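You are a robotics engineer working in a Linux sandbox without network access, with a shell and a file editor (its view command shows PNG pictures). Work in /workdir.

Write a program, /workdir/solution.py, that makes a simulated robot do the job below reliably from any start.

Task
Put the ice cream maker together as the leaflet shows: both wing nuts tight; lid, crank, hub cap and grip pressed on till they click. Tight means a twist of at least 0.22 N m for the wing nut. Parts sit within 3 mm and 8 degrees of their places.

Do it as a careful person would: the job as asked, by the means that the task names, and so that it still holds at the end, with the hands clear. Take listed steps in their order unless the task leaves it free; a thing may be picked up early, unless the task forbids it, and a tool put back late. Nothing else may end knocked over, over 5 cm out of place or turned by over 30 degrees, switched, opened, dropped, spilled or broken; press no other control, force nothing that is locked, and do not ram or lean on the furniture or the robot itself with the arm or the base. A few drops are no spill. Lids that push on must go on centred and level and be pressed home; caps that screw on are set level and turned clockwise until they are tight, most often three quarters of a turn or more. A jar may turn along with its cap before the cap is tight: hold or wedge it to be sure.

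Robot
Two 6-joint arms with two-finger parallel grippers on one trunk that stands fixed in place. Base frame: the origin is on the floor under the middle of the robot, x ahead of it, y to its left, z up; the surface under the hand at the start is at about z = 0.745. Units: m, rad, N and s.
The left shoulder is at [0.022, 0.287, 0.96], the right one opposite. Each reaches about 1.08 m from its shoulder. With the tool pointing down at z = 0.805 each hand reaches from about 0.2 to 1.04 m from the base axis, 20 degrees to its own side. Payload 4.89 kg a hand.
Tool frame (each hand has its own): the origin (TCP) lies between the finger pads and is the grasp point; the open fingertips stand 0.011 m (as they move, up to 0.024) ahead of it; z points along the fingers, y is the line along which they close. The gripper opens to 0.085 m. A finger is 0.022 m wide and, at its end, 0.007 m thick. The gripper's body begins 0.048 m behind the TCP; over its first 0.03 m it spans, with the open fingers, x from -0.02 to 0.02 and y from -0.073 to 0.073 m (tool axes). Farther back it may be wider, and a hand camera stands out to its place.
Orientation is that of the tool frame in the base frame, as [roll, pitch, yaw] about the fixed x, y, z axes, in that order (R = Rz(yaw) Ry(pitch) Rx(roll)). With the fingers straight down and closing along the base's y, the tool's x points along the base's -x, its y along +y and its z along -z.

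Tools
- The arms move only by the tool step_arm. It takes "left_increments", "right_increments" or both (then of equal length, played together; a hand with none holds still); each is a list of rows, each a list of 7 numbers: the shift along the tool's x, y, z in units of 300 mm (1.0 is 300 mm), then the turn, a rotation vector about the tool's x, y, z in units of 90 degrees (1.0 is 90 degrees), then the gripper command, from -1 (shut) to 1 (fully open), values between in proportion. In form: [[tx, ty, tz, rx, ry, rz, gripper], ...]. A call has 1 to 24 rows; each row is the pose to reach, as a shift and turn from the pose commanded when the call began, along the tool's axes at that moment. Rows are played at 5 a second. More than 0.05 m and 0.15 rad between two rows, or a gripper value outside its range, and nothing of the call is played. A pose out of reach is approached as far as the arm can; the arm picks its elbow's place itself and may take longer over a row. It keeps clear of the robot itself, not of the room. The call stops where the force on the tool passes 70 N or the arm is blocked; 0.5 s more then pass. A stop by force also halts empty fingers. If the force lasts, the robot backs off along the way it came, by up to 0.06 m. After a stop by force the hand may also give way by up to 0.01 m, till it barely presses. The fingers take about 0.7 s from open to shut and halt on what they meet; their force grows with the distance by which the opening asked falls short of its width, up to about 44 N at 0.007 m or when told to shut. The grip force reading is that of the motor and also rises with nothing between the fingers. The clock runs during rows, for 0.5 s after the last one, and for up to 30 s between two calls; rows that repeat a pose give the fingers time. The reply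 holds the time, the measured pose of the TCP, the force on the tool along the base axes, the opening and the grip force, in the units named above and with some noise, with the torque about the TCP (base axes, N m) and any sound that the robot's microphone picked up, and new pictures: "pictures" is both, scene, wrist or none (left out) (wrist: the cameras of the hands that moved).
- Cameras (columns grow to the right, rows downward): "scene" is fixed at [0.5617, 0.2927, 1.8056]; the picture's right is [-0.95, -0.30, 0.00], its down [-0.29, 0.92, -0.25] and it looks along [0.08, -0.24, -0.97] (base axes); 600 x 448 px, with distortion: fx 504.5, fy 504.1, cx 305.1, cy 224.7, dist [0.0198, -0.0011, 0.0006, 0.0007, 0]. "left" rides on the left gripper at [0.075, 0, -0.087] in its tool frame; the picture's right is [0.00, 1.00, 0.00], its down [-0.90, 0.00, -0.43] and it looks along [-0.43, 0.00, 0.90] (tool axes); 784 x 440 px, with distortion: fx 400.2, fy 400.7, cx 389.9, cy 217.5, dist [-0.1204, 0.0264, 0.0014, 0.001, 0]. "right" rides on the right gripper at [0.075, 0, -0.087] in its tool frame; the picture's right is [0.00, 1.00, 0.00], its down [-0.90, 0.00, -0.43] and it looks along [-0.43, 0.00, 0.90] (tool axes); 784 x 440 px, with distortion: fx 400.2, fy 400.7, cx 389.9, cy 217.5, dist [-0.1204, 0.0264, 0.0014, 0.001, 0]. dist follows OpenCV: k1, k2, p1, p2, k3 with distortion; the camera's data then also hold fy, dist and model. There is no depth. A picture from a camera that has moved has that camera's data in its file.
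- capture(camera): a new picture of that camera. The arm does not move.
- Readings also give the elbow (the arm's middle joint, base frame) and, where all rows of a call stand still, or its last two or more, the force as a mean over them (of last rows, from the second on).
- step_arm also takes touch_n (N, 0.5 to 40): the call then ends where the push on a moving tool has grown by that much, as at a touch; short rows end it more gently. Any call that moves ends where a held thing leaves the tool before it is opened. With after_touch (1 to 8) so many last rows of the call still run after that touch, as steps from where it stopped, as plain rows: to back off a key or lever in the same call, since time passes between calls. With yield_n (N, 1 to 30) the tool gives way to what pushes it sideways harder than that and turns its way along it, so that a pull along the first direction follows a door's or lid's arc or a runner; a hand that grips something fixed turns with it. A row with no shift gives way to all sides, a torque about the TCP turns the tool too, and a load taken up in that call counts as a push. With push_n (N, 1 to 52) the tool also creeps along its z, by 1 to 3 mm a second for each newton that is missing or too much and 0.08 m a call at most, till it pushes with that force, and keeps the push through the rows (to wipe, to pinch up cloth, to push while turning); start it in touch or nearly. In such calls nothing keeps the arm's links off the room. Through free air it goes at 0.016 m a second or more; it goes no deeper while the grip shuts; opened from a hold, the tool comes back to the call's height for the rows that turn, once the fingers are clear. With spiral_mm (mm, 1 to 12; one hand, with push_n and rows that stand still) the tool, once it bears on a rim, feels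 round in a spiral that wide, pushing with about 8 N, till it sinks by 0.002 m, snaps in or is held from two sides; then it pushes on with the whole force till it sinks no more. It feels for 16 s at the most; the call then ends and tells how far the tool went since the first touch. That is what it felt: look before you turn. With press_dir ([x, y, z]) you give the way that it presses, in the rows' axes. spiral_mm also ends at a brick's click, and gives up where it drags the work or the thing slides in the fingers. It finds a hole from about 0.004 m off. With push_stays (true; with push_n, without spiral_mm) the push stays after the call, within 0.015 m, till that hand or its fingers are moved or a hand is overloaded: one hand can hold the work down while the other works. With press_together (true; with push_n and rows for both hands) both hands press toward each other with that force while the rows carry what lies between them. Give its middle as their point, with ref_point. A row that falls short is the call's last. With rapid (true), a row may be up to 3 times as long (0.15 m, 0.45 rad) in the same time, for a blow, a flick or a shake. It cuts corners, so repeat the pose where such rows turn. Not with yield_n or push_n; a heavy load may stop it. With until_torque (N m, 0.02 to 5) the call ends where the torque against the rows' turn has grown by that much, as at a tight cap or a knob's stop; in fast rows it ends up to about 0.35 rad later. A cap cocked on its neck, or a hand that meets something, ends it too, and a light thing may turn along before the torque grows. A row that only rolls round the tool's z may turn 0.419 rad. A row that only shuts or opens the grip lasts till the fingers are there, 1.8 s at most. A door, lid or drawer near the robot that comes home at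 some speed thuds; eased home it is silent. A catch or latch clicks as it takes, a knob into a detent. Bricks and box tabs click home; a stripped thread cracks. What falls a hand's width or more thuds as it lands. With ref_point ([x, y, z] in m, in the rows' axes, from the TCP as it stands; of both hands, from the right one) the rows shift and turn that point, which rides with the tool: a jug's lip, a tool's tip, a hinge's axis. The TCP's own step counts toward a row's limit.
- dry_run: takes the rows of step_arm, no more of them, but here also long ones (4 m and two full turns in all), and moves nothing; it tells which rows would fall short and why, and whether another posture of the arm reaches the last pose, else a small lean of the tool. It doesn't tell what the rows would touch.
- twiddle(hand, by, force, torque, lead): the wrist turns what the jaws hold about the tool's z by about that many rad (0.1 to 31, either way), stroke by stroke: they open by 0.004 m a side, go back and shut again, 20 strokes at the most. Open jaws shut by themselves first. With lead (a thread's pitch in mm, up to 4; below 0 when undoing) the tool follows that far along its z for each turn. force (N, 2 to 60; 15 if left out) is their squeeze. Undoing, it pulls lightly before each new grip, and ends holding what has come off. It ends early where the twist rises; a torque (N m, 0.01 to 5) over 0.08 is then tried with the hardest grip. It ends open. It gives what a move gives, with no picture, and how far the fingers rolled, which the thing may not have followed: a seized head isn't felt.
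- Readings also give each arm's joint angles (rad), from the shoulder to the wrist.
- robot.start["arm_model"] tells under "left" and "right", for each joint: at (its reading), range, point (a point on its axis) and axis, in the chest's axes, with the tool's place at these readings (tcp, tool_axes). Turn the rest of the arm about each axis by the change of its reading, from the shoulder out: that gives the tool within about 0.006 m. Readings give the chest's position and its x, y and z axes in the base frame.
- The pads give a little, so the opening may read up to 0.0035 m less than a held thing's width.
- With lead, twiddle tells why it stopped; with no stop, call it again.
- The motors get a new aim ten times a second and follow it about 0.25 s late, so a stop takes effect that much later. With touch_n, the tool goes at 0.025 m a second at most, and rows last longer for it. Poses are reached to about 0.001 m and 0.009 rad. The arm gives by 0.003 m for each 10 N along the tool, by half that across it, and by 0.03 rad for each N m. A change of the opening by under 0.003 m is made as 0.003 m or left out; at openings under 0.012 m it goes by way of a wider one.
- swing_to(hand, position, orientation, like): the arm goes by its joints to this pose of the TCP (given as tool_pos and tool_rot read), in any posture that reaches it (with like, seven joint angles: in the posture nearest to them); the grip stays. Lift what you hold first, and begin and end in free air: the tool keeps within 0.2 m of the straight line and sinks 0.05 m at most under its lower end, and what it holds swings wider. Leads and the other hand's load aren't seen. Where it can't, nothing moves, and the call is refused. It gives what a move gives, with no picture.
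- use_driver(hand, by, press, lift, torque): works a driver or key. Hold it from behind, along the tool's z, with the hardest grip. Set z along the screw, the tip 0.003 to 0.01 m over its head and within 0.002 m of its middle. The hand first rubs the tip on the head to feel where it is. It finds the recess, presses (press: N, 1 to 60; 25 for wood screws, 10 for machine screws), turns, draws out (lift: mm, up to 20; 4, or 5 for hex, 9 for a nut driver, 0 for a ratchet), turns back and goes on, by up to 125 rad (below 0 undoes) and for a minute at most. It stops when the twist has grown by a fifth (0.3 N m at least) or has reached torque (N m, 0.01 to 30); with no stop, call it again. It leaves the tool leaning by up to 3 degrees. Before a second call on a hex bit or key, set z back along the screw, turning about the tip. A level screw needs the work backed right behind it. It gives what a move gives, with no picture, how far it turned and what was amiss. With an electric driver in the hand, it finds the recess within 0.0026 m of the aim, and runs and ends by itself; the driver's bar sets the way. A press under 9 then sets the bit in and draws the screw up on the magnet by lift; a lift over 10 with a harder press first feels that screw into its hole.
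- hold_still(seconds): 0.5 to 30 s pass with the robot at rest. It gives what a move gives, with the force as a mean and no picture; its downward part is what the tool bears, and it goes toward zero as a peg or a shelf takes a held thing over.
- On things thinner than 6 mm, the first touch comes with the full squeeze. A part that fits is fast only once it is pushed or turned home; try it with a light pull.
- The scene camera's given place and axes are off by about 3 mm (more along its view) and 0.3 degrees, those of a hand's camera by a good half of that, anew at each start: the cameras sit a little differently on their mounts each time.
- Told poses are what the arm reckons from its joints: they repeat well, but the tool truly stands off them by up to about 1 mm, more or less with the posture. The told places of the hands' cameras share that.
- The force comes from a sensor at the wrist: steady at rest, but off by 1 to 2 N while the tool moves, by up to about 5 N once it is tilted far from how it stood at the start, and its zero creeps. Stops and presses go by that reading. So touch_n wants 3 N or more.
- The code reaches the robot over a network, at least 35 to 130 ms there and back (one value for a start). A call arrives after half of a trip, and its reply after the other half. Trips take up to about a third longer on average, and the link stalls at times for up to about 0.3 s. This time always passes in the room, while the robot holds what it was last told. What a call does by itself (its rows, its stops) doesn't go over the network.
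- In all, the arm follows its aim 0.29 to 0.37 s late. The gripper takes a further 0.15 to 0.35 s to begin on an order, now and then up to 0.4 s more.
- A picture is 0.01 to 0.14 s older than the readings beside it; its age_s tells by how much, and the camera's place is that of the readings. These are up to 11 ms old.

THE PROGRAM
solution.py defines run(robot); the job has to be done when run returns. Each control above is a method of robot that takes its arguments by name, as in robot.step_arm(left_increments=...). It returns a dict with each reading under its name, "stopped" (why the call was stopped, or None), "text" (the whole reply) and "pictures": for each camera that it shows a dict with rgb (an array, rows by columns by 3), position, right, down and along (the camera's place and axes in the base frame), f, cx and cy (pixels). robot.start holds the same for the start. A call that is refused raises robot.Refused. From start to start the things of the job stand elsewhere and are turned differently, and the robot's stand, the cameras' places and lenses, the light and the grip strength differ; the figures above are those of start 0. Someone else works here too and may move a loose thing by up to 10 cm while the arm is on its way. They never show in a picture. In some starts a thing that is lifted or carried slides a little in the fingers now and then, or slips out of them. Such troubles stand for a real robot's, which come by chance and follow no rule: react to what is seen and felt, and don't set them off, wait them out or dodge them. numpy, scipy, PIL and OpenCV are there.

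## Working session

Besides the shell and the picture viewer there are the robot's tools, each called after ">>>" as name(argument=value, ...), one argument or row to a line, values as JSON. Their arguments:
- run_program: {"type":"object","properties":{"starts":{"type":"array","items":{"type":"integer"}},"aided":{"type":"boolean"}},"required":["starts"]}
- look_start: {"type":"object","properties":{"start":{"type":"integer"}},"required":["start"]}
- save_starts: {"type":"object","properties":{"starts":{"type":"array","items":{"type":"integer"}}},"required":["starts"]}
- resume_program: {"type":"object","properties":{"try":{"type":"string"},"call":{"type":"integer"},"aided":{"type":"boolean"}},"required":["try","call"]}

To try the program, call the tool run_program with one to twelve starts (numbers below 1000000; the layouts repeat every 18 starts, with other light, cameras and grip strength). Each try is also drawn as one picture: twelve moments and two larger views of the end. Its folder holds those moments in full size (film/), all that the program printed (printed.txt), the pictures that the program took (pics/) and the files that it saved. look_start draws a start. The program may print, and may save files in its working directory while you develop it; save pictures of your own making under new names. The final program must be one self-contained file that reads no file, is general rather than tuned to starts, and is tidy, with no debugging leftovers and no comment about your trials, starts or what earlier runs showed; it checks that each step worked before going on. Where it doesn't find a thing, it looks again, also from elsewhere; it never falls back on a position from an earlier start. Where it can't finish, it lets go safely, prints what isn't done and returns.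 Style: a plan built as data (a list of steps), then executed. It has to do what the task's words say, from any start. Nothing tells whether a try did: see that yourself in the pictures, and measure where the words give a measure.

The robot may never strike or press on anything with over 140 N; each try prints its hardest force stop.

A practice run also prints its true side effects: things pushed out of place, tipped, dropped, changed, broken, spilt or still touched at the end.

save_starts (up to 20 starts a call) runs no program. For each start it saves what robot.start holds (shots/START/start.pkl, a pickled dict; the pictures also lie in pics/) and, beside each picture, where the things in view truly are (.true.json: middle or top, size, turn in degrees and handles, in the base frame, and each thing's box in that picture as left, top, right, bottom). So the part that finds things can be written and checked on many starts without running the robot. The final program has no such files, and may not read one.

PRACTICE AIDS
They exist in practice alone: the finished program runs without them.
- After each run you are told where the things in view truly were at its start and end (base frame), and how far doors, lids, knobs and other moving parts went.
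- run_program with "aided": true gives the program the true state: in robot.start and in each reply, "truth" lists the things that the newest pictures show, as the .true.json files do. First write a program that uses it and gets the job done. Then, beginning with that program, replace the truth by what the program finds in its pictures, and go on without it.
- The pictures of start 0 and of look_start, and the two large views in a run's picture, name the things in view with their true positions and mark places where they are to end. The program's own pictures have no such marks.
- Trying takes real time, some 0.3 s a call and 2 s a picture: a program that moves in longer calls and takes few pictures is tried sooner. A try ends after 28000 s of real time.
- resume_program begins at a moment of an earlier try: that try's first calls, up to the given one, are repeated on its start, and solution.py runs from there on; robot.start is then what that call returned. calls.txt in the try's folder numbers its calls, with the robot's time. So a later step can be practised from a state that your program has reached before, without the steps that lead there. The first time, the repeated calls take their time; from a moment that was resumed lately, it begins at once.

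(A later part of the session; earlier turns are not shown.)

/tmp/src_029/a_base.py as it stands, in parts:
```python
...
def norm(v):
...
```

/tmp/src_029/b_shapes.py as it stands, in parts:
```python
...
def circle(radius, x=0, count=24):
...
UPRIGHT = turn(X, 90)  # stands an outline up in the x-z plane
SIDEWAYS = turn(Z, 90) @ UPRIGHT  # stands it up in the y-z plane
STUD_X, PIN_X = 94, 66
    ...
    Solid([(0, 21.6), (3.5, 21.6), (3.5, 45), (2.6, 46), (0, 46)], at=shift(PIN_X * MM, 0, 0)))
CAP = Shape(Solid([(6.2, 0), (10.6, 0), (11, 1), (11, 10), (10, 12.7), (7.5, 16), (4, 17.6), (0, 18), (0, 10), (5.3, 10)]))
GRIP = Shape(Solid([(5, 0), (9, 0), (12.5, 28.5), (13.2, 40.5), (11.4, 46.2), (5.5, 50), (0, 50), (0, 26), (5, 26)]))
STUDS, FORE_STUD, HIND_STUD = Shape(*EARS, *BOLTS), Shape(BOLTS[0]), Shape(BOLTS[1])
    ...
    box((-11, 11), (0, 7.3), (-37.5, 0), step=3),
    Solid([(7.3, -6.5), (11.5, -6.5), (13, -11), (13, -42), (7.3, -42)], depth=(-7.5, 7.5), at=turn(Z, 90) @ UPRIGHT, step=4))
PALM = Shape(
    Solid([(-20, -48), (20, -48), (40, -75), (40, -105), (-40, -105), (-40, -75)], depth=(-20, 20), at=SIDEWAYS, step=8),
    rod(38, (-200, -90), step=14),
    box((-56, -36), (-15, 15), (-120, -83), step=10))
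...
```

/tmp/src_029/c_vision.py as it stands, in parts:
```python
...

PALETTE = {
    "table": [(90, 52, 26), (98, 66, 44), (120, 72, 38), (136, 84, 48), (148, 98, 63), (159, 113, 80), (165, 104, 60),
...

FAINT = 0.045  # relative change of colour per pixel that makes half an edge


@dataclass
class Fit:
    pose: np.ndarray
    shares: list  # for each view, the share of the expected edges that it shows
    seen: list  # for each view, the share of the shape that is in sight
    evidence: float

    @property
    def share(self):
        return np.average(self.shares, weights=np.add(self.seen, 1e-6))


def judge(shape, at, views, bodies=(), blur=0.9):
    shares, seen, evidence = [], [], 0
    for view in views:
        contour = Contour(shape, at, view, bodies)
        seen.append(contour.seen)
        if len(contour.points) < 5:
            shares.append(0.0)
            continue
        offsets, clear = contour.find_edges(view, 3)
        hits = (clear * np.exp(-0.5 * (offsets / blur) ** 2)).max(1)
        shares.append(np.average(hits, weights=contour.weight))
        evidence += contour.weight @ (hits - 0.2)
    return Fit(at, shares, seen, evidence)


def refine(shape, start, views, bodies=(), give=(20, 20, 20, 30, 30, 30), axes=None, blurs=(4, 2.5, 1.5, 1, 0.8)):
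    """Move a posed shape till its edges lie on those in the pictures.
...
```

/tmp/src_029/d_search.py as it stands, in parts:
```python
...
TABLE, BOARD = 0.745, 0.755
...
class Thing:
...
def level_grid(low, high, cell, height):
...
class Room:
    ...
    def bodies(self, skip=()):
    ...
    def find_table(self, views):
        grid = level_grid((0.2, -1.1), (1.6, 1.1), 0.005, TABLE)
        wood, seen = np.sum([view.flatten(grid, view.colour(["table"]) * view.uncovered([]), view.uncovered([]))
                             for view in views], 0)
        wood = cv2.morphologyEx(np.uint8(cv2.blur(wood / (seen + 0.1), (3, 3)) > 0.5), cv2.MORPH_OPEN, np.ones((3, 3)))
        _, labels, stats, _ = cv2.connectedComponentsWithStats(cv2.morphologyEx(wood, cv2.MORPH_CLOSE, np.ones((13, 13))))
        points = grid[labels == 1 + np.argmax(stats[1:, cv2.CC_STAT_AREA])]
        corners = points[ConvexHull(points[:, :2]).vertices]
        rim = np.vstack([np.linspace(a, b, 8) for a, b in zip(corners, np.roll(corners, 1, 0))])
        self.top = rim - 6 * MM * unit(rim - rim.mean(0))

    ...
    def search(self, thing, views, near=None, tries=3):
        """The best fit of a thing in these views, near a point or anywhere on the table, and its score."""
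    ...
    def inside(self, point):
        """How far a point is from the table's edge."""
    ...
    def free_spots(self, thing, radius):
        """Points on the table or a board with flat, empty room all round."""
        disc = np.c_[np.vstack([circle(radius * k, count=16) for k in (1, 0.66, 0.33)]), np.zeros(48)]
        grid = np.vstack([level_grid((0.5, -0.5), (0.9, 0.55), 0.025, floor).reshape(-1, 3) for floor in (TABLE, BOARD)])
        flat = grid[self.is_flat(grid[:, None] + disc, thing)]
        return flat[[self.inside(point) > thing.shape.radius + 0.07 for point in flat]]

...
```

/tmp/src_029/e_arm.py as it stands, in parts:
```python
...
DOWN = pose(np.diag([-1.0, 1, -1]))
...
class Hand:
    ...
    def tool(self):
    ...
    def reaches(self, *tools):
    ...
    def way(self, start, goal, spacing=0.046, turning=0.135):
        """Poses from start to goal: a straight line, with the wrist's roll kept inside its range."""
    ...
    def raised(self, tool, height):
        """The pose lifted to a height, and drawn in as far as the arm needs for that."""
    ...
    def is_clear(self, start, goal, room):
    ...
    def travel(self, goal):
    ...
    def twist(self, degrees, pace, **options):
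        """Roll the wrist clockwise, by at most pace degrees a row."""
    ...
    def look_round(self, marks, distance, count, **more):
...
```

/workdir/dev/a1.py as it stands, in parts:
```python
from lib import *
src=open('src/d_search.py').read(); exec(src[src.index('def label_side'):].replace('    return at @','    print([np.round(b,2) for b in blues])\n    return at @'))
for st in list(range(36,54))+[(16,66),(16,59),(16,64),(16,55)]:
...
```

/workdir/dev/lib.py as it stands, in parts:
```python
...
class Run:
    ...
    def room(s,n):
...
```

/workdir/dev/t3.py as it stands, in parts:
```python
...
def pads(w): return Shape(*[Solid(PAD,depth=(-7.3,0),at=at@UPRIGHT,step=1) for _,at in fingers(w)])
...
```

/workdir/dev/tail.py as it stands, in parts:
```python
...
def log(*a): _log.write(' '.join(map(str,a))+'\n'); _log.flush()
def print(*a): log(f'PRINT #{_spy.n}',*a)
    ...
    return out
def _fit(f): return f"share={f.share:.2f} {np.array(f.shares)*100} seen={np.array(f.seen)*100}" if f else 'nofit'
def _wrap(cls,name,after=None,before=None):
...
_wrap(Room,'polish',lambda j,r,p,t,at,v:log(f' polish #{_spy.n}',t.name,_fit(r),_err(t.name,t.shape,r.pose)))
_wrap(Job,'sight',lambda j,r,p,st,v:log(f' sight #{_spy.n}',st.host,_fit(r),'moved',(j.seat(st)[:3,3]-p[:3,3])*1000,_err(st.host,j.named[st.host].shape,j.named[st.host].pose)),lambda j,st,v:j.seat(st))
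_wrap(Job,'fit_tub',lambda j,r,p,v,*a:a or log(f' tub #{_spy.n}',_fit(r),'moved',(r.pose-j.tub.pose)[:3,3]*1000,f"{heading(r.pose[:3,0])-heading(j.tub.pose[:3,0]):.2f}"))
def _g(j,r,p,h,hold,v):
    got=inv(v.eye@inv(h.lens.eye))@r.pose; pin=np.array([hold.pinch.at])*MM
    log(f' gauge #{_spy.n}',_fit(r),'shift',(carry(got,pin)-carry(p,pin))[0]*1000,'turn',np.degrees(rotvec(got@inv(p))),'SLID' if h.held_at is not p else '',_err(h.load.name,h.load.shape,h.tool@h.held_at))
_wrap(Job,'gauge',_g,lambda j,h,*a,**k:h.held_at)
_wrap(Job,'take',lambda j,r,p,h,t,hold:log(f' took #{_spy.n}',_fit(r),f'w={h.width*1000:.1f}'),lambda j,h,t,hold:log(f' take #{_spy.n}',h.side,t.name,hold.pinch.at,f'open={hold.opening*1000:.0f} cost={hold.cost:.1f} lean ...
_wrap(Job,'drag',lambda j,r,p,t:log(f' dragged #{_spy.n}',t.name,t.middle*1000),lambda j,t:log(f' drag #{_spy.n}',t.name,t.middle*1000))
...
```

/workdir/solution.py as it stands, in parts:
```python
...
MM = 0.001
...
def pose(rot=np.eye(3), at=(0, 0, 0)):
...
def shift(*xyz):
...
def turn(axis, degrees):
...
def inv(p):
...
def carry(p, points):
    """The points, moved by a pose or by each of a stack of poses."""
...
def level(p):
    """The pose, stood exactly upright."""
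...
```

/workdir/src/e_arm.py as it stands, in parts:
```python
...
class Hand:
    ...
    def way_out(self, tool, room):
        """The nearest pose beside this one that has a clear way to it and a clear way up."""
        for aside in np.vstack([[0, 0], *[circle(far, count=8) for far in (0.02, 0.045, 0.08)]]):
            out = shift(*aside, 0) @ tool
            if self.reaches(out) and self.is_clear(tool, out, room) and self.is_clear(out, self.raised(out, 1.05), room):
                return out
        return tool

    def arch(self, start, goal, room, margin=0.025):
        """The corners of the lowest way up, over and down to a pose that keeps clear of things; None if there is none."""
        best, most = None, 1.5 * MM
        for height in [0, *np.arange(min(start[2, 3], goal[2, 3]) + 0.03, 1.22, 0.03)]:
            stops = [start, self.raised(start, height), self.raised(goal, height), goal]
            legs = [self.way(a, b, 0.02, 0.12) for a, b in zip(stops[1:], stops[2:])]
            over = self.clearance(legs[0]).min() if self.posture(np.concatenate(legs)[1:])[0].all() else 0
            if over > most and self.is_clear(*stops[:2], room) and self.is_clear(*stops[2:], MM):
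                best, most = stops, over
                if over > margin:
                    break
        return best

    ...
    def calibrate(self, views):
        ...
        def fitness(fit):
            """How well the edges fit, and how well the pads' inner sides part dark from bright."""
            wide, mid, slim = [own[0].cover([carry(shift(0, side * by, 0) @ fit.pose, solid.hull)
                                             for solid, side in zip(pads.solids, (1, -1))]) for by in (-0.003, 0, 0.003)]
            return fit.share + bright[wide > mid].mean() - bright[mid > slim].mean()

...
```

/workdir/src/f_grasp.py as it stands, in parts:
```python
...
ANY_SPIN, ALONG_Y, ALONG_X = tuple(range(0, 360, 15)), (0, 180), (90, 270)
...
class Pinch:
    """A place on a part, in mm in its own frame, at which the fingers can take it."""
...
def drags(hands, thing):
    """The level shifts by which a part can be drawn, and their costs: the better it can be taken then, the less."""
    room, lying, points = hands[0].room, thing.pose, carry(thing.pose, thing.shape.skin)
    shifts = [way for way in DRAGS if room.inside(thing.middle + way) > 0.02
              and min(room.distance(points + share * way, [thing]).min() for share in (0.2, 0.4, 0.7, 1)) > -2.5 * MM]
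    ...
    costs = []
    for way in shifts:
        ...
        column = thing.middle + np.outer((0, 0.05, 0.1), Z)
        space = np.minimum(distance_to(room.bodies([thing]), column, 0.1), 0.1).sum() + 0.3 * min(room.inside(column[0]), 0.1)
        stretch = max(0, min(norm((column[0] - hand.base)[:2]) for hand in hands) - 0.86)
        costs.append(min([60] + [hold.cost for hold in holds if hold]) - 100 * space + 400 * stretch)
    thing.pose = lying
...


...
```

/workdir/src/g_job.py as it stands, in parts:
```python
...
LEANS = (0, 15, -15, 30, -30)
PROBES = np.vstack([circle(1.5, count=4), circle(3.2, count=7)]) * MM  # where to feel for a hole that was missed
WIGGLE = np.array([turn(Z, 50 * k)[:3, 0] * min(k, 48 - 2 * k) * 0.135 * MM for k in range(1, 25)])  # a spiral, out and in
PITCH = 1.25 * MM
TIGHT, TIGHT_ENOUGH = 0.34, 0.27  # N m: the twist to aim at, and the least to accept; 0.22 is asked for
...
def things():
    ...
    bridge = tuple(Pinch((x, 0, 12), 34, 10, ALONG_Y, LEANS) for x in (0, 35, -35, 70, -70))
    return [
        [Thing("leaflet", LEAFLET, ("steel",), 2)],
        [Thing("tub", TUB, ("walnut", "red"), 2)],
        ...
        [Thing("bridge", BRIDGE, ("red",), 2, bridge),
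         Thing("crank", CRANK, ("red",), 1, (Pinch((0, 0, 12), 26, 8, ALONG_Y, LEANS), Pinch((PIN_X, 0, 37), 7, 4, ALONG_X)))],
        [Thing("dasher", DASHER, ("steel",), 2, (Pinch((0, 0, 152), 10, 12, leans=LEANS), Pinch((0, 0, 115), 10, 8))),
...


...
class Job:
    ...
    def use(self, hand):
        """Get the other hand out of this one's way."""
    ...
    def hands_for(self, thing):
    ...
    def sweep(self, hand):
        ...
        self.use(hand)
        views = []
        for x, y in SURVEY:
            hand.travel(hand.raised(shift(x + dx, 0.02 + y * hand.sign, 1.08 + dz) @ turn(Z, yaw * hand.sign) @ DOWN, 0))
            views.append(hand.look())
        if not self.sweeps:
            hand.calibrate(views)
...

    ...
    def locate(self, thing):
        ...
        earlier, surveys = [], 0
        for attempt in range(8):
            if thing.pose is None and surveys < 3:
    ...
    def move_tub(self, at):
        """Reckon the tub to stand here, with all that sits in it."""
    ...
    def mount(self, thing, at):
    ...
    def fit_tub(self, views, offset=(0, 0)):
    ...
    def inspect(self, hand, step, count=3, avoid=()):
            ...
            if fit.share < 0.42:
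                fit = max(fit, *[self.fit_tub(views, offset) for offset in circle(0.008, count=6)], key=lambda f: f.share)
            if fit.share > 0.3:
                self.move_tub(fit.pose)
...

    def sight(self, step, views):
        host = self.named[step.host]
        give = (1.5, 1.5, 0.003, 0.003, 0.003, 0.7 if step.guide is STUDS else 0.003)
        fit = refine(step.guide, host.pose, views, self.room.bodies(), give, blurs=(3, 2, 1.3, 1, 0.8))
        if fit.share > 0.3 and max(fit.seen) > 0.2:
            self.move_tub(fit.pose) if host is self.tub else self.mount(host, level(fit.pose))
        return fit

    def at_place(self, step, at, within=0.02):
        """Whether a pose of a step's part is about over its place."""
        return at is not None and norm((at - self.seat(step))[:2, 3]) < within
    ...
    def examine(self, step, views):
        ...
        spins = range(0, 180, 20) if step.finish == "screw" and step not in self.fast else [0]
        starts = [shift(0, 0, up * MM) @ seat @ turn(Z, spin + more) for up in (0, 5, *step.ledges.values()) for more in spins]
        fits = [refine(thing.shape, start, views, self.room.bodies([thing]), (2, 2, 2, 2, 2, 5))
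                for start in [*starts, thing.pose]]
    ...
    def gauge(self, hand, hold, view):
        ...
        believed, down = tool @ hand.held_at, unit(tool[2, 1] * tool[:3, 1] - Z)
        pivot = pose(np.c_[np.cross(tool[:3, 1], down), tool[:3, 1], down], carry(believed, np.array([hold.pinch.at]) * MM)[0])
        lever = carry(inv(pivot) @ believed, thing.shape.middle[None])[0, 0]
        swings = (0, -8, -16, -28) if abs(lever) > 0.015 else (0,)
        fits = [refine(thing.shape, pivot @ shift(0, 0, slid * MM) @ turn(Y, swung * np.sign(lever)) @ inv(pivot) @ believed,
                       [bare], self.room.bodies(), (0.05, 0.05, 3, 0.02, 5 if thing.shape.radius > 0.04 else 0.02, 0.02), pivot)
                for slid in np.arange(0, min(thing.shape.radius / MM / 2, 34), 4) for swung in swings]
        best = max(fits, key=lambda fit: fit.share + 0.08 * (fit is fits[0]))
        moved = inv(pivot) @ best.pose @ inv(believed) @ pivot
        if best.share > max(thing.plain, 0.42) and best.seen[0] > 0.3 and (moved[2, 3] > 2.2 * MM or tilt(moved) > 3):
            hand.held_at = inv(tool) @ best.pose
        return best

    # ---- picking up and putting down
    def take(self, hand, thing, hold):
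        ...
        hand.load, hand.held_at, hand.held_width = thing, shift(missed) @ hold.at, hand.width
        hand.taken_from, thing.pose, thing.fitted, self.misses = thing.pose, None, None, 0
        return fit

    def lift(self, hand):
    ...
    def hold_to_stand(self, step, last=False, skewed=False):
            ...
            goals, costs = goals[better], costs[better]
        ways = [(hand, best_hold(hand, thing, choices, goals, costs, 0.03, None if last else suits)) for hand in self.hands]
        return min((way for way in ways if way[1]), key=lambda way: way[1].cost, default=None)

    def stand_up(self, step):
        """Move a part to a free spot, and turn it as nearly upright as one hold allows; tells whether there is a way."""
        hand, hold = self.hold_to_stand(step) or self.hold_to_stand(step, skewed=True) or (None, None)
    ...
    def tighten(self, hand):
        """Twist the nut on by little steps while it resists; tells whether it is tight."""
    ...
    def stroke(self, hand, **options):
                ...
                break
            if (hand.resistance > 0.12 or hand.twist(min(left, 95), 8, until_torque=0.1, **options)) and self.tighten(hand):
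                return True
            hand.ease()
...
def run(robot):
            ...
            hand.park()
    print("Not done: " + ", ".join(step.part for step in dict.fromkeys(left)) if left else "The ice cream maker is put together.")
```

```bash
cd /workdir; grep -n "evidence" src/*.py | grep -v c_vision; cat > /tmp/ed.py <<'E'
def sub(f,a,b):
    s=open('src/'+f).read(); assert s.count(a)==1,(f,a,s.count(a)); open('src/'+f,'w').write(s.replace(a,b))
B,C,D,E,F,G='b_shapes.py','c_vision.py','d_search.py','e_arm.py','f_grasp.py','g_job.py'
sub(C,'    evidence: float\n',''); sub(C,'shares, seen, evidence = [], [], 0','shares, seen = [], []')
sub(C,'        evidence += contour.weight @ (hits - 0.2)\n',''); sub(C,'Fit(at, shares, seen, evidence)','Fit(at, shares, seen)')
sub(C,'''

FAINT = 0.045  # relative change of colour per pixel that makes half an edge
''','')
sub(C,'''PALETTE = {''','''FAINT = 0.045  # relative change of colour per pixel that makes half an edge
PALETTE = {''')
sub(B,'(4, 17.6), (0, 18), (0, 10), (5.3, 10)]))','(4, 17.6), (0, 18),\n                   (0, 10), (5.3, 10)]))')
sub(B,'depth=(-7.5, 7.5), at=turn(Z, 90) @ UPRIGHT, step=4))','depth=(-7.5, 7.5), at=SIDEWAYS, step=4))')
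sub(B,'(-40, -75)], depth=(-20, 20), at=SIDEWAYS, step=8),','(-40, -75)],\n          depth=(-20, 20), at=SIDEWAYS, step=8),')
sub(D,'''        _, labels, stats, _ = cv2.connectedComponentsWithStats(cv2.morphologyEx(wood, cv2.MORPH_CLOSE, np.ones((13, 13))))
''','''        wood = cv2.morphologyEx(wood, cv2.MORPH_CLOSE, np.ones((13, 13)))
        _, labels, stats, _ = cv2.connectedComponentsWithStats(wood)
''')
sub(D,'floor).reshape(-1, 3) for floor in (TABLE, BOARD)])\n        flat','floor) for floor in (TABLE, BOARD)]).reshape(-1, 3)\n        flat')
sub(D,'''        grid = np.vstack([level_grid((0.5, -0.5), (0.9, 0.55), 0.025, floor) for floor in (TABLE, BOARD)]).reshape(-1, 3)
''','''        grid = np.reshape([level_grid((0.5, -0.5), (0.9, 0.55), 0.025, floor) for floor in (TABLE, BOARD)], (-1, 3))
''')
sub(E,'''            if self.reaches(out) and self.is_clear(tool, out, room) and self.is_clear(out, self.raised(out, 1.05), room):
''','''            above = self.raised(out, 1.05)
            if self.reaches(out) and self.is_clear(tool, out, room) and self.is_clear(out, above, room):
''')
sub(E,'"""The corners of the lowest way up, over and down to a pose that keeps clear of things; None if there is none."""','"""The corners of the lowest clear way up, over and down to a pose; None if there is none."""')
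sub(E,'for solid, side in zip(pads.solids, (1, -1))]) for by in (-0.003, 0, 0.003)]','for solid, side in zip(pads.solids, (1, -1))])\n                               for by in (-0.003, 0, 0.003)]')
sub(F,'''0.1), 0.1).sum() + 0.3 * min(room.inside(column[0]), 0.1)
''','''0.1), 0.1).sum()
        space += 0.3 * min(room.inside(column[0]), 0.1)
''')
sub(G,'''WIGGLE = np.array([turn(Z, 50 * k)[:3, 0] * min(k, 48 - 2 * k) * 0.135 * MM for k in range(1, 25)])  # a spiral, out and in
''','''WIGGLE = np.array([turn(Z, 50 * k)[:3, 0] * min(k, 48 - 2 * k) for k in range(1, 25)]) * 0.135 * MM  # a little spiral
''')
sub(G,'''    return [
        [Thing("leaflet"''','''    crank = (Pinch((0, 0, 12), 26, 8, ALONG_Y, LEANS), Pinch((PIN_X, 0, 37), 7, 4, ALONG_X))
    return [
        [Thing("leaflet"''')
sub(G,'1, (Pinch((0, 0, 12), 26, 8, ALONG_Y, LEANS), Pinch((PIN_X, 0, 37), 7, 4, ALONG_X)))],','1, crank)],')
sub(G,'''            hand.travel(hand.raised(shift(x + dx, 0.02 + y * hand.sign, 1.08 + dz) @ turn(Z, yaw * hand.sign) @ DOWN, 0))
''','''            tool = shift(x + dx, 0.02 + y * hand.sign, 1.08 + dz) @ turn(Z, yaw * hand.sign) @ DOWN
            hand.travel(hand.raised(tool, 0))
''')
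sub(G,'for attempt in range(8):','for _ in range(8):')
sub(G,'''            views = []
            for hand in self.hands_for(thing):
                with contextlib.suppress(Trouble):
                    views = views or self.use(hand).look_round(marks, 0.16 + thing.shape.radius, 3, skip=[thing], avoid=earlier)
''','''            views, distance = [], 0.16 + thing.shape.radius
            for hand in self.hands_for(thing):
                with contextlib.suppress(Trouble):
                    views = views or self.use(hand).look_round(marks, distance, 3, skip=[thing], avoid=earlier)
''')
sub(G,'''                fit = max(fit, *[self.fit_tub(views, offset) for offset in circle(0.008, count=6)], key=lambda f: f.share)
''','''                nearby = [self.fit_tub(views, offset) for offset in circle(0.008, count=6)]
                fit = max(fit, *nearby, key=lambda each: each.share)
''')
sub(G,'turn(Z, spin + more) for up in (0, 5, *step.ledges.values()) for more in spins]','turn(Z, spin + more)\n                  for up in (0, 5, *step.ledges.values()) for more in spins]')
sub(G,'''        pivot = pose(np.c_[np.cross(tool[:3, 1], down), tool[:3, 1], down], carry(believed, np.array([hold.pinch.at]) * MM)[0])
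''','''        pinched = carry(believed, np.array([hold.pinch.at]) * MM)[0]
        pivot = pose(np.c_[np.cross(tool[:3, 1], down), tool[:3, 1], down], pinched)
''')
sub(G,'''        fits = [refine(thing.shape, pivot @ shift(0, 0, slid * MM) @ turn(Y, swung * np.sign(lever)) @ inv(pivot) @ believed,
                       [bare], self.room.bodies(), (0.05, 0.05, 3, 0.02, 5 if thing.shape.radius > 0.04 else 0.02, 0.02), pivot)
                for slid in np.arange(0, min(thing.shape.radius / MM / 2, 34), 4) for swung in swings]
''','''        starts = [pivot @ shift(0, 0, slid * MM) @ turn(Y, swung * np.sign(lever)) @ inv(pivot) @ believed
                  for slid in np.arange(0, min(thing.shape.radius / MM / 2, 34), 4) for swung in swings]
        give = 0.05, 0.05, 3, 0.02, 5 if thing.shape.radius > 0.04 else 0.02, 0.02
        fits = [refine(thing.shape, start, [bare], self.room.bodies(), give, pivot) for start in starts]
''')
sub(G,'''            hand.held_at = inv(tool) @ best.pose
        return best
''','''            hand.held_at = inv(tool) @ best.pose
''')
sub(G,'''self.mount(host, level(fit.pose))
        return fit
''','''self.mount(host, level(fit.pose))
''')
sub(G,'''        if fit.share > 0.3 and max(fit.seen) > 0.2:
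            self.move_tub(fit.pose) if host is self.tub else self.mount(host, level(fit.pose))
''','''        if fit.share > 0.3 and max(fit.seen) > 0.2:
            if host is self.tub:
                self.move_tub(fit.pose)
            else:
                self.mount(host, level(fit.pose))
''')
sub(G,'''    def sight(self, step, views):
''','''    def sight(self, step, views):
        """Measure the piece to aim at."""
''')
sub(G,'''= thing.pose, None, None, 0
        return fit
''','''= thing.pose, None, None, 0
''')
sub(G,'None if last else suits)) for hand in self.hands]','None if last else suits))\n                for hand in self.hands]')
sub(G,'"""Move a part to a free spot, and turn it as nearly upright as one hold allows; tells whether there is a way."""','"""Move a part to a free spot, as nearly upright as one hold allows; tells whether there is a way."""')
sub(G,'''            if (hand.resistance > 0.12 or hand.twist(min(left, 95), 8, until_torque=0.1, **options)) and self.tighten(hand):
''','''            resists = hand.resistance > 0.12 or hand.twist(min(left, 95), 8, until_torque=0.1, **options)
            if resists and self.tighten(hand):
''')
sub(G,'''    print("Not done: " + ", ".join(step.part for step in dict.fromkeys(left)) if left else "The ice cream maker is put together.")
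''','''    undone = ", ".join(dict.fromkeys(step.part for step in left))
    print(f"Not done: {undone}" if left else "The ice cream maker is put together.")
''')
s=open('dev/tail.py').read()
s=s.replace("def _fit(f):","_fits=[]; _refine=refine\ndef refine(*a,**k):\n    f=_refine(*a,**k); _fits.append(f); del _fits[:-80]; return f\ndef _fit(f):")
s=s.replace("st.host,_fit(r),'moved'","st.host,_fit(_fits[-1]),'moved'")
s=s.replace("def _g(j,r,p,h,hold,v):\n","def _g(j,r,p,h,hold,v):\n    r=max(_fits,key=lambda f:f.share+0.08*(f is _fits[0]))\n")
s=s.replace("_wrap(Job,'gauge',_g,lambda j,h,*a,**k:h.held_at)","_wrap(Job,'gauge',_g,lambda j,h,*a,**k:_fits.clear() or h.held_at)")
s=s.replace("log(f' took #{_spy.n}',_fit(r),","log(f' took #{_spy.n}',_fit(_fits[-1]),")
open('dev/tail.py','w').write(s)
E
python /tmp/ed.py; dev/build.sh; awk 'length>120' solution.py;  time dev/par.sh dev/p1.py > /tmp/p1b.txt; grep -E '!!|Error|Trace' /tmp/p1b.txt; diff <(sed -E 's/ [0-9]+s / /' /tmp/p1.txt) <(sed -E 's/ [0-9]+s / /' /tmp/p1b.txt) && echo same; dev/build.sh dev/tail.py
```

```text
2201 solution.py
same
2294 solution.py
real	2m7.002s
user	4m7.567s
sys	0m2.126s
```

>>> run_program(
  starts=[144,146,148,150,154,160,161],
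  aided=true,
)

```text
start 144: the program ran to its end; ended at 1508 s after 769 calls; force stops 0; side effects: none; picture: runs/031_start144/film.png
truly, at the start (base frame, m): ice cream maker tub middle [0.7, 0.015, 0.826], turned 178.0 degrees; cream can middle [0.854, 0.365, 0.807], turned 26.0 degrees; dasher middle [0.78, 0.175, 0.841], turned 124.0 degrees; freezer bridge middle [0.816, -0.248, 0.766], turned 168.0 degrees; shaft bushing middle [0.638, 0.221, 0.765], turned -131.0 degrees; cream can lid middle [0.639, 0.345, 0.767], turned 5.0 degrees; wing nut middle [0.753, -0.146, 0.765], turned -55.0 degrees; wing nut middle [0.592, -0.146, 0.765], turned 120.0 degrees; freezer crank middle [0.574, -0.219, 0.763], turned -14.0 degrees; hub cap middle [0.589, -0.352, 0.764], turned -22.0 degrees; crank grip middle [0.653, -0.323, 0.768], turned -130.0 degrees; second ice cream maker parts board middle [0.716, -0.275, 0.759], turned -91.0 degrees; first ice cream maker parts board middle [0.741, 0.28, 0.756], turned -90.0 degrees
truly, at the end (base frame, m): ice cream maker tub middle [0.7, 0.015, 0.826], turned 174.0 degrees; freezer bridge middle [0.7, 0.016, 0.891], turned 174.0 degrees; shaft bushing middle [0.701, 0.016, 0.895], turned -154.0 degrees; cream can lid middle [0.701, 0.015, 0.87], turned -19.0 degrees; wing nut middle [0.607, 0.024, 0.907], turned -169.0 degrees; wing nut middle [0.794, 0.005, 0.907], turned -171.0 degrees; freezer crank middle [0.669, 0.018, 0.929], turned 175.0 degrees; hub cap middle [0.701, 0.016, 0.937], turned 6.0 degrees; crank grip middle [0.635, 0.021, 0.953], turned -12.0 degrees

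start 146: the program ran to its end; ended at 1355 s after 692 calls; force stops 0; side effects: none; picture: runs/031_start146/film.png
truly, at the start (base frame, m): ice cream maker tub middle [0.767, 0.004, 0.826], turned -111.0 degrees; cream can middle [0.755, 0.349, 0.807], turned 38.0 degrees; dasher middle [0.815, 0.226, 0.841], turned 68.0 degrees; freezer bridge middle [0.845, -0.292, 0.769], turned -92.0 degrees; shaft bushing middle [0.694, 0.202, 0.765], turned -80.0 degrees; cream can lid middle [0.626, 0.359, 0.766], turned -47.0 degrees; wing nut middle [0.73, -0.164, 0.765], turned 167.0 degrees; wing nut middle [0.681, -0.185, 0.765], turned -104.0 degrees; freezer crank middle [0.594, -0.227, 0.762], turned -40.0 degrees; hub cap middle [0.691, -0.435, 0.758], turned -55.0 degrees; crank grip middle [0.662, -0.312, 0.768], turned 79.0 degrees; second ice cream maker parts board middle [0.745, -0.289, 0.759], turned -92.0 degrees; first ice cream maker parts board middle [0.77, 0.29, 0.756], turned -90.0 degrees
truly, at the end (base frame, m): ice cream maker tub middle [0.767, 0.004, 0.826], turned -112.0 degrees; cream can middle [0.768, 0.003, 0.813], turned 8.0 degrees; dasher middle [0.768, 0.002, 0.851], turned 67.0 degrees; freezer bridge middle [0.768, 0.002, 0.891], turned -112.0 degrees; shaft bushing middle [0.768, 0.002, 0.895], turned -94.0 degrees; cream can lid middle [0.768, 0.003, 0.87], turned -89.0 degrees; wing nut middle [0.732, -0.084, 0.907], turned 174.0 degrees; wing nut middle [0.802, 0.091, 0.907], turned 142.0 degrees; freezer crank middle [0.757, -0.027, 0.929], turned -111.0 degrees; hub cap middle [0.768, 0.002, 0.937], turned 25.0 degrees; crank grip middle [0.744, -0.059, 0.953], turned 85.0 degrees

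start 148: the program ran to its end; ended at 1214 s after 635 calls; force stops 0; side effects: none; picture: runs/031_start148/film.png
truly, at the start (base frame, m): ice cream maker tub middle [0.773, 0.012, 0.826], turned -93.0 degrees; cream can middle [0.914, 0.266, 0.807], turned 19.0 degrees; dasher middle [0.651, 0.225, 0.841], turned -179.0 degrees; freezer bridge middle [0.87, -0.29, 0.769], turned -90.0 degrees; shaft bushing middle [0.828, 0.227, 0.765], turned -11.0 degrees; cream can lid middle [0.637, 0.43, 0.763], turned -179.0 degrees; wing nut middle [0.631, -0.255, 0.765], turned 60.0 degrees; wing nut middle [0.653, -0.138, 0.754], turned -168.0 degrees; freezer crank middle [0.69, -0.238, 0.777], turned -90.0 degrees; hub cap middle [0.811, -0.458, 0.754], turned -53.0 degrees; crank grip middle [0.818, -0.403, 0.768], turned -176.0 degrees; first ice cream maker parts board middle [0.778, 0.305, 0.756], turned -89.0 degrees; second ice cream maker parts board middle [0.77, -0.29, 0.759], turned -90.0 degrees
truly, at the end (base frame, m): ice cream maker tub middle [0.772, 0.012, 0.826], turned -94.0 degrees; cream can middle [0.772, 0.013, 0.813], turned 5.0 degrees; dasher middle [0.773, 0.013, 0.851], turned 87.0 degrees; freezer bridge middle [0.773, 0.013, 0.891], turned 86.0 degrees; shaft bushing middle [0.773, 0.013, 0.895], turned -33.0 degrees; cream can lid middle [0.772, 0.013, 0.87], turned 139.0 degrees; wing nut middle [0.765, -0.081, 0.907], turned -2.0 degrees; wing nut middle [0.779, 0.106, 0.907], turned -37.0 degrees; freezer crank middle [0.771, -0.019, 0.929], turned -94.0 degrees; hub cap middle [0.773, 0.013, 0.937], turned 32.0 degrees; crank grip middle [0.769, -0.052, 0.953], turned 164.0 degrees

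start 150: the program ran to its end; ended at 1383 s after 731 calls; force stops 0; side effects: none; picture: runs/031_start150/film.png
truly, at the start (base frame, m): ice cream maker tub middle [0.654, -0.021, 0.826], turned -82.0 degrees; cream can middle [0.794, 0.407, 0.807], turned -18.0 degrees; dasher middle [0.604, 0.155, 0.841], turned 20.0 degrees; freezer bridge middle [0.854, -0.286, 0.765], turned 122.0 degrees; shaft bushing middle [0.658, 0.231, 0.765], turned -85.0 degrees; cream can lid middle [0.656, 0.325, 0.767], turned 75.0 degrees; wing nut middle [0.792, -0.124, 0.753], turned -169.0 degrees; wing nut middle [0.689, -0.247, 0.765], turned 65.0 degrees; freezer crank middle [0.64, -0.238, 0.777], turned -90.0 degrees; hub cap middle [0.748, -0.345, 0.764], turned -24.0 degrees; crank grip middle [0.775, -0.433, 0.763], turned -134.0 degrees; first ice cream maker parts board middle [0.713, 0.295, 0.756], turned -85.0 degrees; second ice cream maker parts board middle [0.72, -0.29, 0.759], turned -90.0 degrees
truly, at the end (base frame, m): ice cream maker tub middle [0.652, -0.02, 0.826], turned -83.0 degrees; cream can middle [0.652, -0.02, 0.813], turned -55.0 degrees; freezer bridge middle [0.652, -0.02, 0.891], turned -83.0 degrees; shaft bushing middle [0.653, -0.021, 0.895], turned -101.0 degrees; cream can lid middle [0.652, -0.02, 0.87], turned 47.0 degrees; wing nut middle [0.641, 0.073, 0.907], turned -157.0 degrees; wing nut middle [0.664, -0.114, 0.907], turned -9.0 degrees; freezer crank middle [0.657, -0.052, 0.929], turned -82.0 degrees; hub cap middle [0.653, -0.02, 0.937], turned 9.0 degrees; crank grip middle [0.661, -0.086, 0.953], turned 49.0 degrees

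start 154: the program ran to its end; ended at 1136 s after 609 calls; force stops 0; side effects: none; picture: runs/031_start154/film.png
truly, at the start (base frame, m): ice cream maker tub middle [0.611, -0.081, 0.826], turned 5.0 degrees; cream can middle [0.746, 0.296, 0.807], turned 89.0 degrees; dasher middle [0.679, 0.093, 0.841], turned 62.0 degrees; freezer bridge middle [0.72, -0.34, 0.769], turned -90.0 degrees; shaft bushing middle [0.584, 0.119, 0.765], turned 147.0 degrees; cream can lid middle [0.638, 0.229, 0.767], turned -152.0 degrees; wing nut middle [0.608, -0.282, 0.765], turned -159.0 degrees; wing nut middle [0.488, -0.359, 0.765], turned 49.0 degrees; freezer crank middle [0.54, -0.288, 0.777], turned -90.0 degrees; hub cap middle [0.635, -0.471, 0.764], turned -111.0 degrees; crank grip middle [0.851, -0.423, 0.758], turned -16.0 degrees; first ice cream maker parts board middle [0.615, 0.206, 0.756], turned -88.0 degrees; second ice cream maker parts board middle [0.62, -0.34, 0.759], turned -90.0 degrees
truly, at the end (base frame, m): ice cream maker tub middle [0.608, -0.081, 0.826], turned 4.0 degrees; cream can middle [0.609, -0.081, 0.813], turned 60.0 degrees; dasher middle [0.608, -0.081, 0.851], turned 2.0 degrees; freezer bridge middle [0.608, -0.081, 0.891], turned 5.0 degrees; shaft bushing middle [0.608, -0.081, 0.895], turned 139.0 degrees; cream can lid middle [0.609, -0.081, 0.87], turned 179.0 degrees; wing nut middle [0.515, -0.088, 0.907], turned -178.0 degrees; wing nut middle [0.702, -0.074, 0.907], turned 6.0 degrees; freezer crank middle [0.64, -0.079, 0.929], turned 4.0 degrees; hub cap middle [0.608, -0.081, 0.937], turned -77.0 degrees; crank grip middle [0.674, -0.077, 0.953], turned 158.0 degrees; second ice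 cream maker parts board middle [0.62, -0.34, 0.759], turned -90.0 degrees

start 160: the program ran to its end; ended at 1332 s after 716 calls; force stops 0; side effects: none; picture: runs/031_start160/film.png
truly, at the start (base frame, m): ice cream maker tub middle [0.79, -0.05, 0.826], turned -90.0 degrees; cream can middle [0.759, 0.349, 0.807], turned 12.0 degrees; dasher middle [0.787, 0.129, 0.841], turned -121.0 degrees; freezer bridge middle [0.875, -0.317, 0.769], turned -86.0 degrees; shaft bushing middle [0.929, 0.365, 0.757], turned 61.0 degrees; cream can lid middle [0.634, 0.328, 0.767], turned -116.0 degrees; wing nut middle [0.782, -0.213, 0.765], turned -110.0 degrees; wing nut middle [0.624, -0.325, 0.759], turned -3.0 degrees; freezer crank middle [0.656, -0.208, 0.764], turned -100.0 degrees; hub cap middle [0.816, -0.497, 0.754], turned 131.0 degrees; crank grip middle [0.729, -0.355, 0.768], turned 104.0 degrees; first ice cream maker parts board middle [0.77, 0.24, 0.756], turned -90.0 degrees
truly, at the end (base frame, m): ice cream maker tub middle [0.79, -0.05, 0.826], turned -90.0 degrees; cream can middle [0.79, -0.05, 0.813], turned -39.0 degrees; dasher middle [0.79, -0.051, 0.851], turned -88.0 degrees; freezer bridge middle [0.789, -0.051, 0.891], turned 90.0 degrees; shaft bushing middle [0.79, -0.051, 0.895], turned -104.0 degrees; cream can lid middle [0.79, -0.05, 0.87], turned -142.0 degrees; wing nut middle [0.789, -0.144, 0.907], turned 179.0 degrees; wing nut middle [0.79, 0.044, 0.907], turned -2.0 degrees; freezer crank middle [0.79, -0.083, 0.929], turned -90.0 degrees; hub cap middle [0.79, -0.051, 0.937], turned 164.0 degrees; crank grip middle [0.791, -0.117, 0.953], turned 42.0 degrees

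start 161: the program ran to its end; ended at 1471 s after 800 calls; force stops 0; side effects: none; picture: runs/031_start161/film.png
truly, at the start (base frame, m): ice cream maker tub middle [0.767, 0.015, 0.826], turned -88.0 degrees; cream can middle [0.907, 0.334, 0.807], turned 98.0 degrees; dasher middle [0.778, 0.196, 0.841], turned -30.0 degrees; freezer bridge middle [0.851, -0.291, 0.769], turned -90.0 degrees; shaft bushing middle [0.67, 0.204, 0.765], turned 176.0 degrees; cream can lid middle [0.669, 0.359, 0.767], turned 50.0 degrees; wing nut middle [0.784, -0.143, 0.757], turned 121.0 degrees; wing nut middle [0.62, -0.216, 0.765], turned 53.0 degrees; freezer crank middle [0.671, -0.239, 0.777], turned -90.0 degrees; hub cap middle [0.934, -0.34, 0.754], turned 129.0 degrees; crank grip middle [0.755, -0.376, 0.768], turned 93.0 degrees; first ice cream maker parts board middle [0.778, 0.298, 0.756], turned -95.0 degrees; second ice cream maker parts board middle [0.751, -0.291, 0.759], turned -90.0 degrees
truly, at the end (base frame, m): ice cream maker tub middle [0.767, 0.017, 0.826], turned -89.0 degrees; cream can middle [0.767, 0.017, 0.813], turned 79.0 degrees; dasher middle [0.768, 0.016, 0.851], turned -89.0 degrees; freezer bridge middle [0.767, 0.016, 0.891], turned 91.0 degrees; shaft bushing middle [0.768, 0.015, 0.895], turned 175.0 degrees; cream can lid middle [0.767, 0.017, 0.87], turned 25.0 degrees; wing nut middle [0.765, 0.111, 0.907], turned 17.0 degrees; wing nut middle [0.769, -0.077, 0.907], turned 5.0 degrees; freezer crank middle [0.768, -0.016, 0.929], turned -89.0 degrees; hub cap middle [0.768, 0.016, 0.937], turned 148.0 degrees; crank grip middle [0.769, -0.05, 0.953], turned 18.0 degrees
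```

```bash
cd /workdir; cat > dev/ov.sh <<'E'
#!/bin/bash
cd /workdir; for d in runs/$1_start*; do echo "== $d"; grep -E "PRINT|END|Error|INJECT|catch|SLID" $d/log.txt | sed -E 's/share=.*shift/shift/; s/c=\[.*ERR/ERR/' | cut -c1-130; done; python dev/clicks.py "runs/$1_start*/log.txt"
E
chmod +x dev/ov.sh; dev/ov.sh 031
```

```text
== runs/031_start144
PRINT #45 can: the can slipped out of the fingers
PRINT #407 second wing nut: the second wing nut slipped out of the fingers
PRINT #769 The ice cream maker is put together.
END t 1507.9 real 2282 cpu 216 MB 505
== runs/031_start146
PRINT #692 The ice cream maker is put together.
END t 1355.2 real 2158 cpu 118 MB 498
== runs/031_start148
PRINT #358 second wing nut: the second wing nut slipped out of the fingers
PRINT #635 The ice cream maker is put together.
END t 1214.1 real 1933 cpu 115 MB 497
== runs/031_start150
PRINT #635 grip: the grip slipped out of the fingers
PRINT #731 The ice cream maker is put together.
END t 1382.5 real 2211 cpu 128 MB 504
== runs/031_start154
PRINT #609 The ice cream maker is put together.
END t 1135.5 real 1879 cpu 109 MB 510
== runs/031_start160
PRINT #716 The ice cream maker is put together.
END t 1332.3 real 2135 cpu 121 MB 510
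== runs/031_start161
PRINT #45 can: the can slipped out of the fingers
PRINT #214 bridge: the bridge slipped out of the fingers
PRINT #469 second wing nut: the fingers didn't close on the second wing nut as they should
 gauge #674 shift [-0.2  0.1  2.7] turn [ 0.  -0.2  0.1] SLID ERR=[ 0.1 -0.  -1.3] true yaw=-89.0 tilt=1
PRINT #800 The ice cream maker is put together.
END t 1470.6 real 2371 cpu 278 MB 509
031_start144 lid:25(-0.7) crank:22(-1.3) hub:25(-1.3) grip:12(-1.4)
031_start146 lid:25(-1.4) crank:22(-1.6) hub:25(-1.4) grip:12(-1.4)
031_start148 lid:25(-1.1) crank:36(-1.4) hub:25(-1.5) grip:22(-3.0)
031_start150 lid:22(-3.3) crank:36(-1.4) hub:25(-1.3) grip:22(-1.6)
031_start154 lid:22(-3.1) crank:36(-1.5) hub:25(-1.5) grip:22(-2.3)
031_start160 lid:22(-1.4) crank:36(-1.3) hub:25(-1.3) grip:22(-2.1)
031_start161 lid:22(-1.9) crank:36(-1.8) hub:25(-1.3) grip:12(-1.4)
```

```bash
cd /workdir; python - <<'E'
import re,glob,numpy as np,collections
D=collections.defaultdict(list)
for f in sorted(glob.glob('runs/02[4589]_*/log.txt')+glob.glob('runs/03*/log.txt')):
    L=open(f).read().split('\n'); step=None; last=None
    for l in L+['STEP end']:
        if l.startswith('STEP'):
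            new=l[5:].split(' t=')[0]
            if new!=step and last: D[step].append(last)
            step=new; last=None
        m=re.search(r'examine #\d+ share=([\d.]+).*? off \[(.*?)\].*?tilt=([\d.]+)',l)
        if m: last=(np.linalg.norm(np.array(m[2].split(),float)),float(m[2].split()[2]),float(m[3]),float(m[1]),f[5:-8])
for k,v in D.items():
    v.sort(reverse=True); print(k,len(v),'worst',[(round(a[0],1),a[1],a[2],a[3],a[4]) for a in v[:3]],'maxtilt',max(a[2] for a in v),'minshare',min(a[3] for a in v))
E
```

```text
can 39 worst [(np.float64(2.1), 0.9, 0.8, 0.79, '025_start124'), (np.float64(2.0), 1.7, 0.4, 0.63, '028_start130'), (np.float64(1.9), 1.9, 0.4, 0.75, '028_start129')] maxtilt 0.8 minshare 0.57
dasher 39 worst [(np.float64(2.2), 1.9, 0.1, 0.5, '031_start161'), (np.float64(1.7), 0.1, 0.4, 0.53, '025_start133'), (np.float64(1.7), 0.7, 0.2, 0.52, '031_start154')] maxtilt 0.5 minshare 0.47
lid 39 worst [(np.float64(1.7), 1.5, 0.1, 0.63, '029_start135'), (np.float64(1.3), 0.6, 0.4, 0.58, '029_start155'), (np.float64(1.3), 0.5, 0.4, 0.6, '030_start155')] maxtilt 0.9 minshare 0.51
bridge 49 worst [(np.float64(2.1), -1.1, 2.7, 0.63, '030_start155'), (np.float64(1.6), -1.1, 1.4, 0.51, '030_start152'), (np.float64(1.6), -0.4, 0.7, 0.74, '031_start146')] maxtilt 2.7 minshare 0.51
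bushing 38 worst [(np.float64(2.5), 2.5, 0.6, 0.66, '025_start125'), (np.float64(2.1), 2.1, 0.7, 0.7, '025_start134'), (np.float64(2.1), 1.9, 3.4, 0.73, '029_start152')] maxtilt 3.4 minshare 0.56
first wing nut 38 worst [(np.float64(5.0), 0.5, 0.1, 0.57, '029_start157'), (np.float64(1.4), 0.3, 0.5, 0.44, '024_start108'), (np.float64(1.2), 1.0, 0.6, 0.56, '031_start144')] maxtilt 0.7 minshare 0.44
second wing nut 38 worst [(np.float64(1.9), 1.7, 0.7, 0.57, '029_start152'), (np.float64(1.8), 1.5, 0.3, 0.54, '030_start125'), (np.float64(1.8), 1.5, 0.1, 0.57, '031_start161')] maxtilt 0.8 minshare 0.45
crank 38 worst [(np.float64(1.4), -0.5, 1.2, 0.47, '029_start155'), (np.float64(1.4), -0.4, 1.6, 0.46, '030_start155'), (np.float64(1.4), 1.4, 0.9, 0.47, '029_start147')] maxtilt 1.8 minshare 0.4
hub cap 38 worst [(np.float64(2.6), 2.4, 2.3, 0.56, '028_start129'), (np.float64(2.3), 2.2, 3.3, 0.63, '025_start123'), (np.float64(2.1), 2.0, 0.5, 0.67, '024_start109')] maxtilt 3.5 minshare 0.51
grip 38 worst [(np.float64(2.7), 1.0, 0.8, 0.64, '025_start120'), (np.float64(2.6), 1.6, 0.4, 0.61, '024_start122'), (np.float64(2.2), 1.3, 0.7, 0.64, '024_start111')] maxtilt 2.3 minshare 0.52
```

```bash
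cd /workdir; awk '/^STEP first/,/^STEP crank/' runs/029_start157/log.txt | grep -E "tub|sight|examine|tighten|STEP|ledge" | cut -c1-220; grep -h tighten runs/03*/log.txt | grep True | cut -c1-120 | tail -22
```

```text
STEP first wing nut t=537.5 #282
 tub #328 share=0.50 [51.7 52.1 44.8] seen=[58.9 53.2 48.2] moved [-0.6  1.  -0.8] 0.20
 sight #328 tub share=0.45 [49.4 50.  31.9] seen=[ 75.8 100.   67.7] moved [-0.3  0.2  0. ] c=[710.6 -11.1 826.2] yaw=175 tilt=0.0 ERR=[-1.4  0.9  0.2] true yaw=175.0 tilt=0
 tub #338 share=0.51 [51.] seen=[35.9] moved [ 0.3  0.2 -0.2] 0.19
 ledge #345 11 calls=3 off=[-0.3  0. ] h=7.7
 tighten #435 [0.15, 0.27, 0.33, 0.28, 0.28, 0.34, 0.39] True
 tub #442 share=0.47 [51.  43.9] seen=[40.7 59.4] moved [ 0.3 -1.9 -0. ] -0.93
 sight #442 tub share=0.11 [10.1 12.3] seen=[31.7 35.5] moved [0. 0. 0.] c=[710.9 -13.  826.2] yaw=174 tilt=0.0 ERR=[-1.1  1.   0.2] true yaw=171.0 tilt=0
 examine #442 share=0.56 [59.9 51.1] seen=[99.4 97.8] off [0.4 4.7 0.6] c=[617.9   1.6 907.2] yaw=-177 tilt=0.4 ERR=[-1.1  0.6  0.2] true yaw=-177.0 tilt=0
 tub #448 share=0.45 [43.2 48.1 43.2] seen=[32.5 54.2 52.2] moved [ 0.2 -0.5  0.1] 0.14
 sight #448 tub share=0.20 [17.  15.2 28.9] seen=[32.3 48.4 32.3] moved [0. 0. 0.] c=[711.1 -13.6 826.3] yaw=174 tilt=0.0 ERR=[-0.9  0.4  0.3] true yaw=171.0 tilt=0
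 examine #448 share=0.57 [61.  57.2 51.9] seen=[99.4 98.4 97.1] off [0.4 5.  0.5] c=[618.    1.1 907.2] yaw=-177 tilt=0.1 ERR=[-1.   0.1  0.2] true yaw=-177.0 tilt=0
STEP second wing nut t=880.7 #448
 tub #480 share=0.39 [48.4 38.   0.   0.   0.   0.  27.4 35.6 71.6  0.   0.  45.7] seen=[62.5 43.5  0.   0.   0.   0.  56.3 48.2  6.1  0.   0.   8.8] moved [-0.2 -0.3  2.4] -3.26
survey #480 t=922.1 tub:2 crank:2 cap:1 grip:2 nut:3 tub=[711.2 -13.5 828. ] yaw=171 true=[171.0] boards=[[72.0, -29.0], [69.0, 28.0]]
 tub #513 share=0.50 [47.1 47.1 58.9] seen=[25.2 28.  20. ] moved [-0.6 -0.  -1.6] 0.18
 sight #513 tub share=0.50 [53.5 43.9 53.8] seen=[71.  72.6 70.5] moved [ 0.3 -0.2  0. ] c=[711.  -13.6 826.4] yaw=171 tilt=0.0 ERR=[-1.   0.4  0.4] true yaw=171.0 tilt=0
 tub #522 share=0.56 [56.2] seen=[29.8] moved [-0.6  0.2  0.1] -0.62
 ledge #530 11 calls=4 off=[ 0.1 -0.1] h=7.8
 tighten #611 [0.25, 0.24, 0.35] True
 tub #618 share=0.48 [46.8 49.5] seen=[28.8 27.2] moved [ 0.8 -0.4  0.3] -1.17
 sight #618 tub share=0.73 [66.5 78.1] seen=[35.5 43.5] moved [ 0.3  0.  -0. ] c=[712.  -14.  826.8] yaw=170 tilt=0.0 ERR=[-1.   0.   0.8] true yaw=170.0 tilt=0
 examine #618 share=0.54 [49.1 59.4] seen=[97.6 97.7] off [-0.  -0.   0.4] c=[804.6 -30.3 907.5] yaw=-173 tilt=0.6 ERR=[-1.4  0.7  0.5] true yaw=7.0 tilt=0
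STEP crank t=1240.6 #618
 tighten #384 [0.19, 0.23, 0.33, 0.37] True
 tighten #526 [0.1, 0.18, 0.24, 0.29, 0.4] True
 tighten #460 [0.19, 0.28, 0.33, 0.38] True
 tighten #578 [0.14, 0.26, 0.3, 0.38] True
 tighten #399 [0.14, 0.18, 0.26, 0.34, 0.4] True
 tighten #518 [0.11, 0.22, 0.26, 0.34, 0.44] True
 tighten #391 [0.13, 0.18, 0.28, 0.39] True
 tighten #522 [0.22, 0.29, 0.31, 0.34, 0.45] True
 tighten #380 [0.14, 0.23, 0.28, 0.29, 0.35] True
 tighten #593 [0.13, 0.19, 0.25, 0.28, 0.34, 0.39] True
 tighten #377 [0.17, 0.18, 0.26, 0.3, 0.4] True
 tighten #503 [0.18, 0.27, 0.23, 0.35] True
 tighten #329 [0.11, 0.12, 0.25, 0.26, 0.37] True
 tighten #472 [0.21, 0.27, 0.31, 0.32, 0.35] True
 tighten #336 [0.2, 0.25, 0.3, 0.34, 0.43] True
 tighten #495 [0.14, 0.2, 0.27, 0.36] True
 tighten #325 [0.19, 0.26, 0.29, 0.36] True
 tighten #448 [0.19, 0.23, 0.29, 0.28, 0.45] True
 tighten #393 [0.09, 0.18, 0.26, 0.31, 0.34, 0.47] True
 tighten #538 [0.14, 0.21, 0.32, 0.28, 0.39] True
 tighten #449 [0.16, 0.16, 0.27, 0.35] True
 tighten #645 [0.22, 0.19, 0.31, 0.35] True
```

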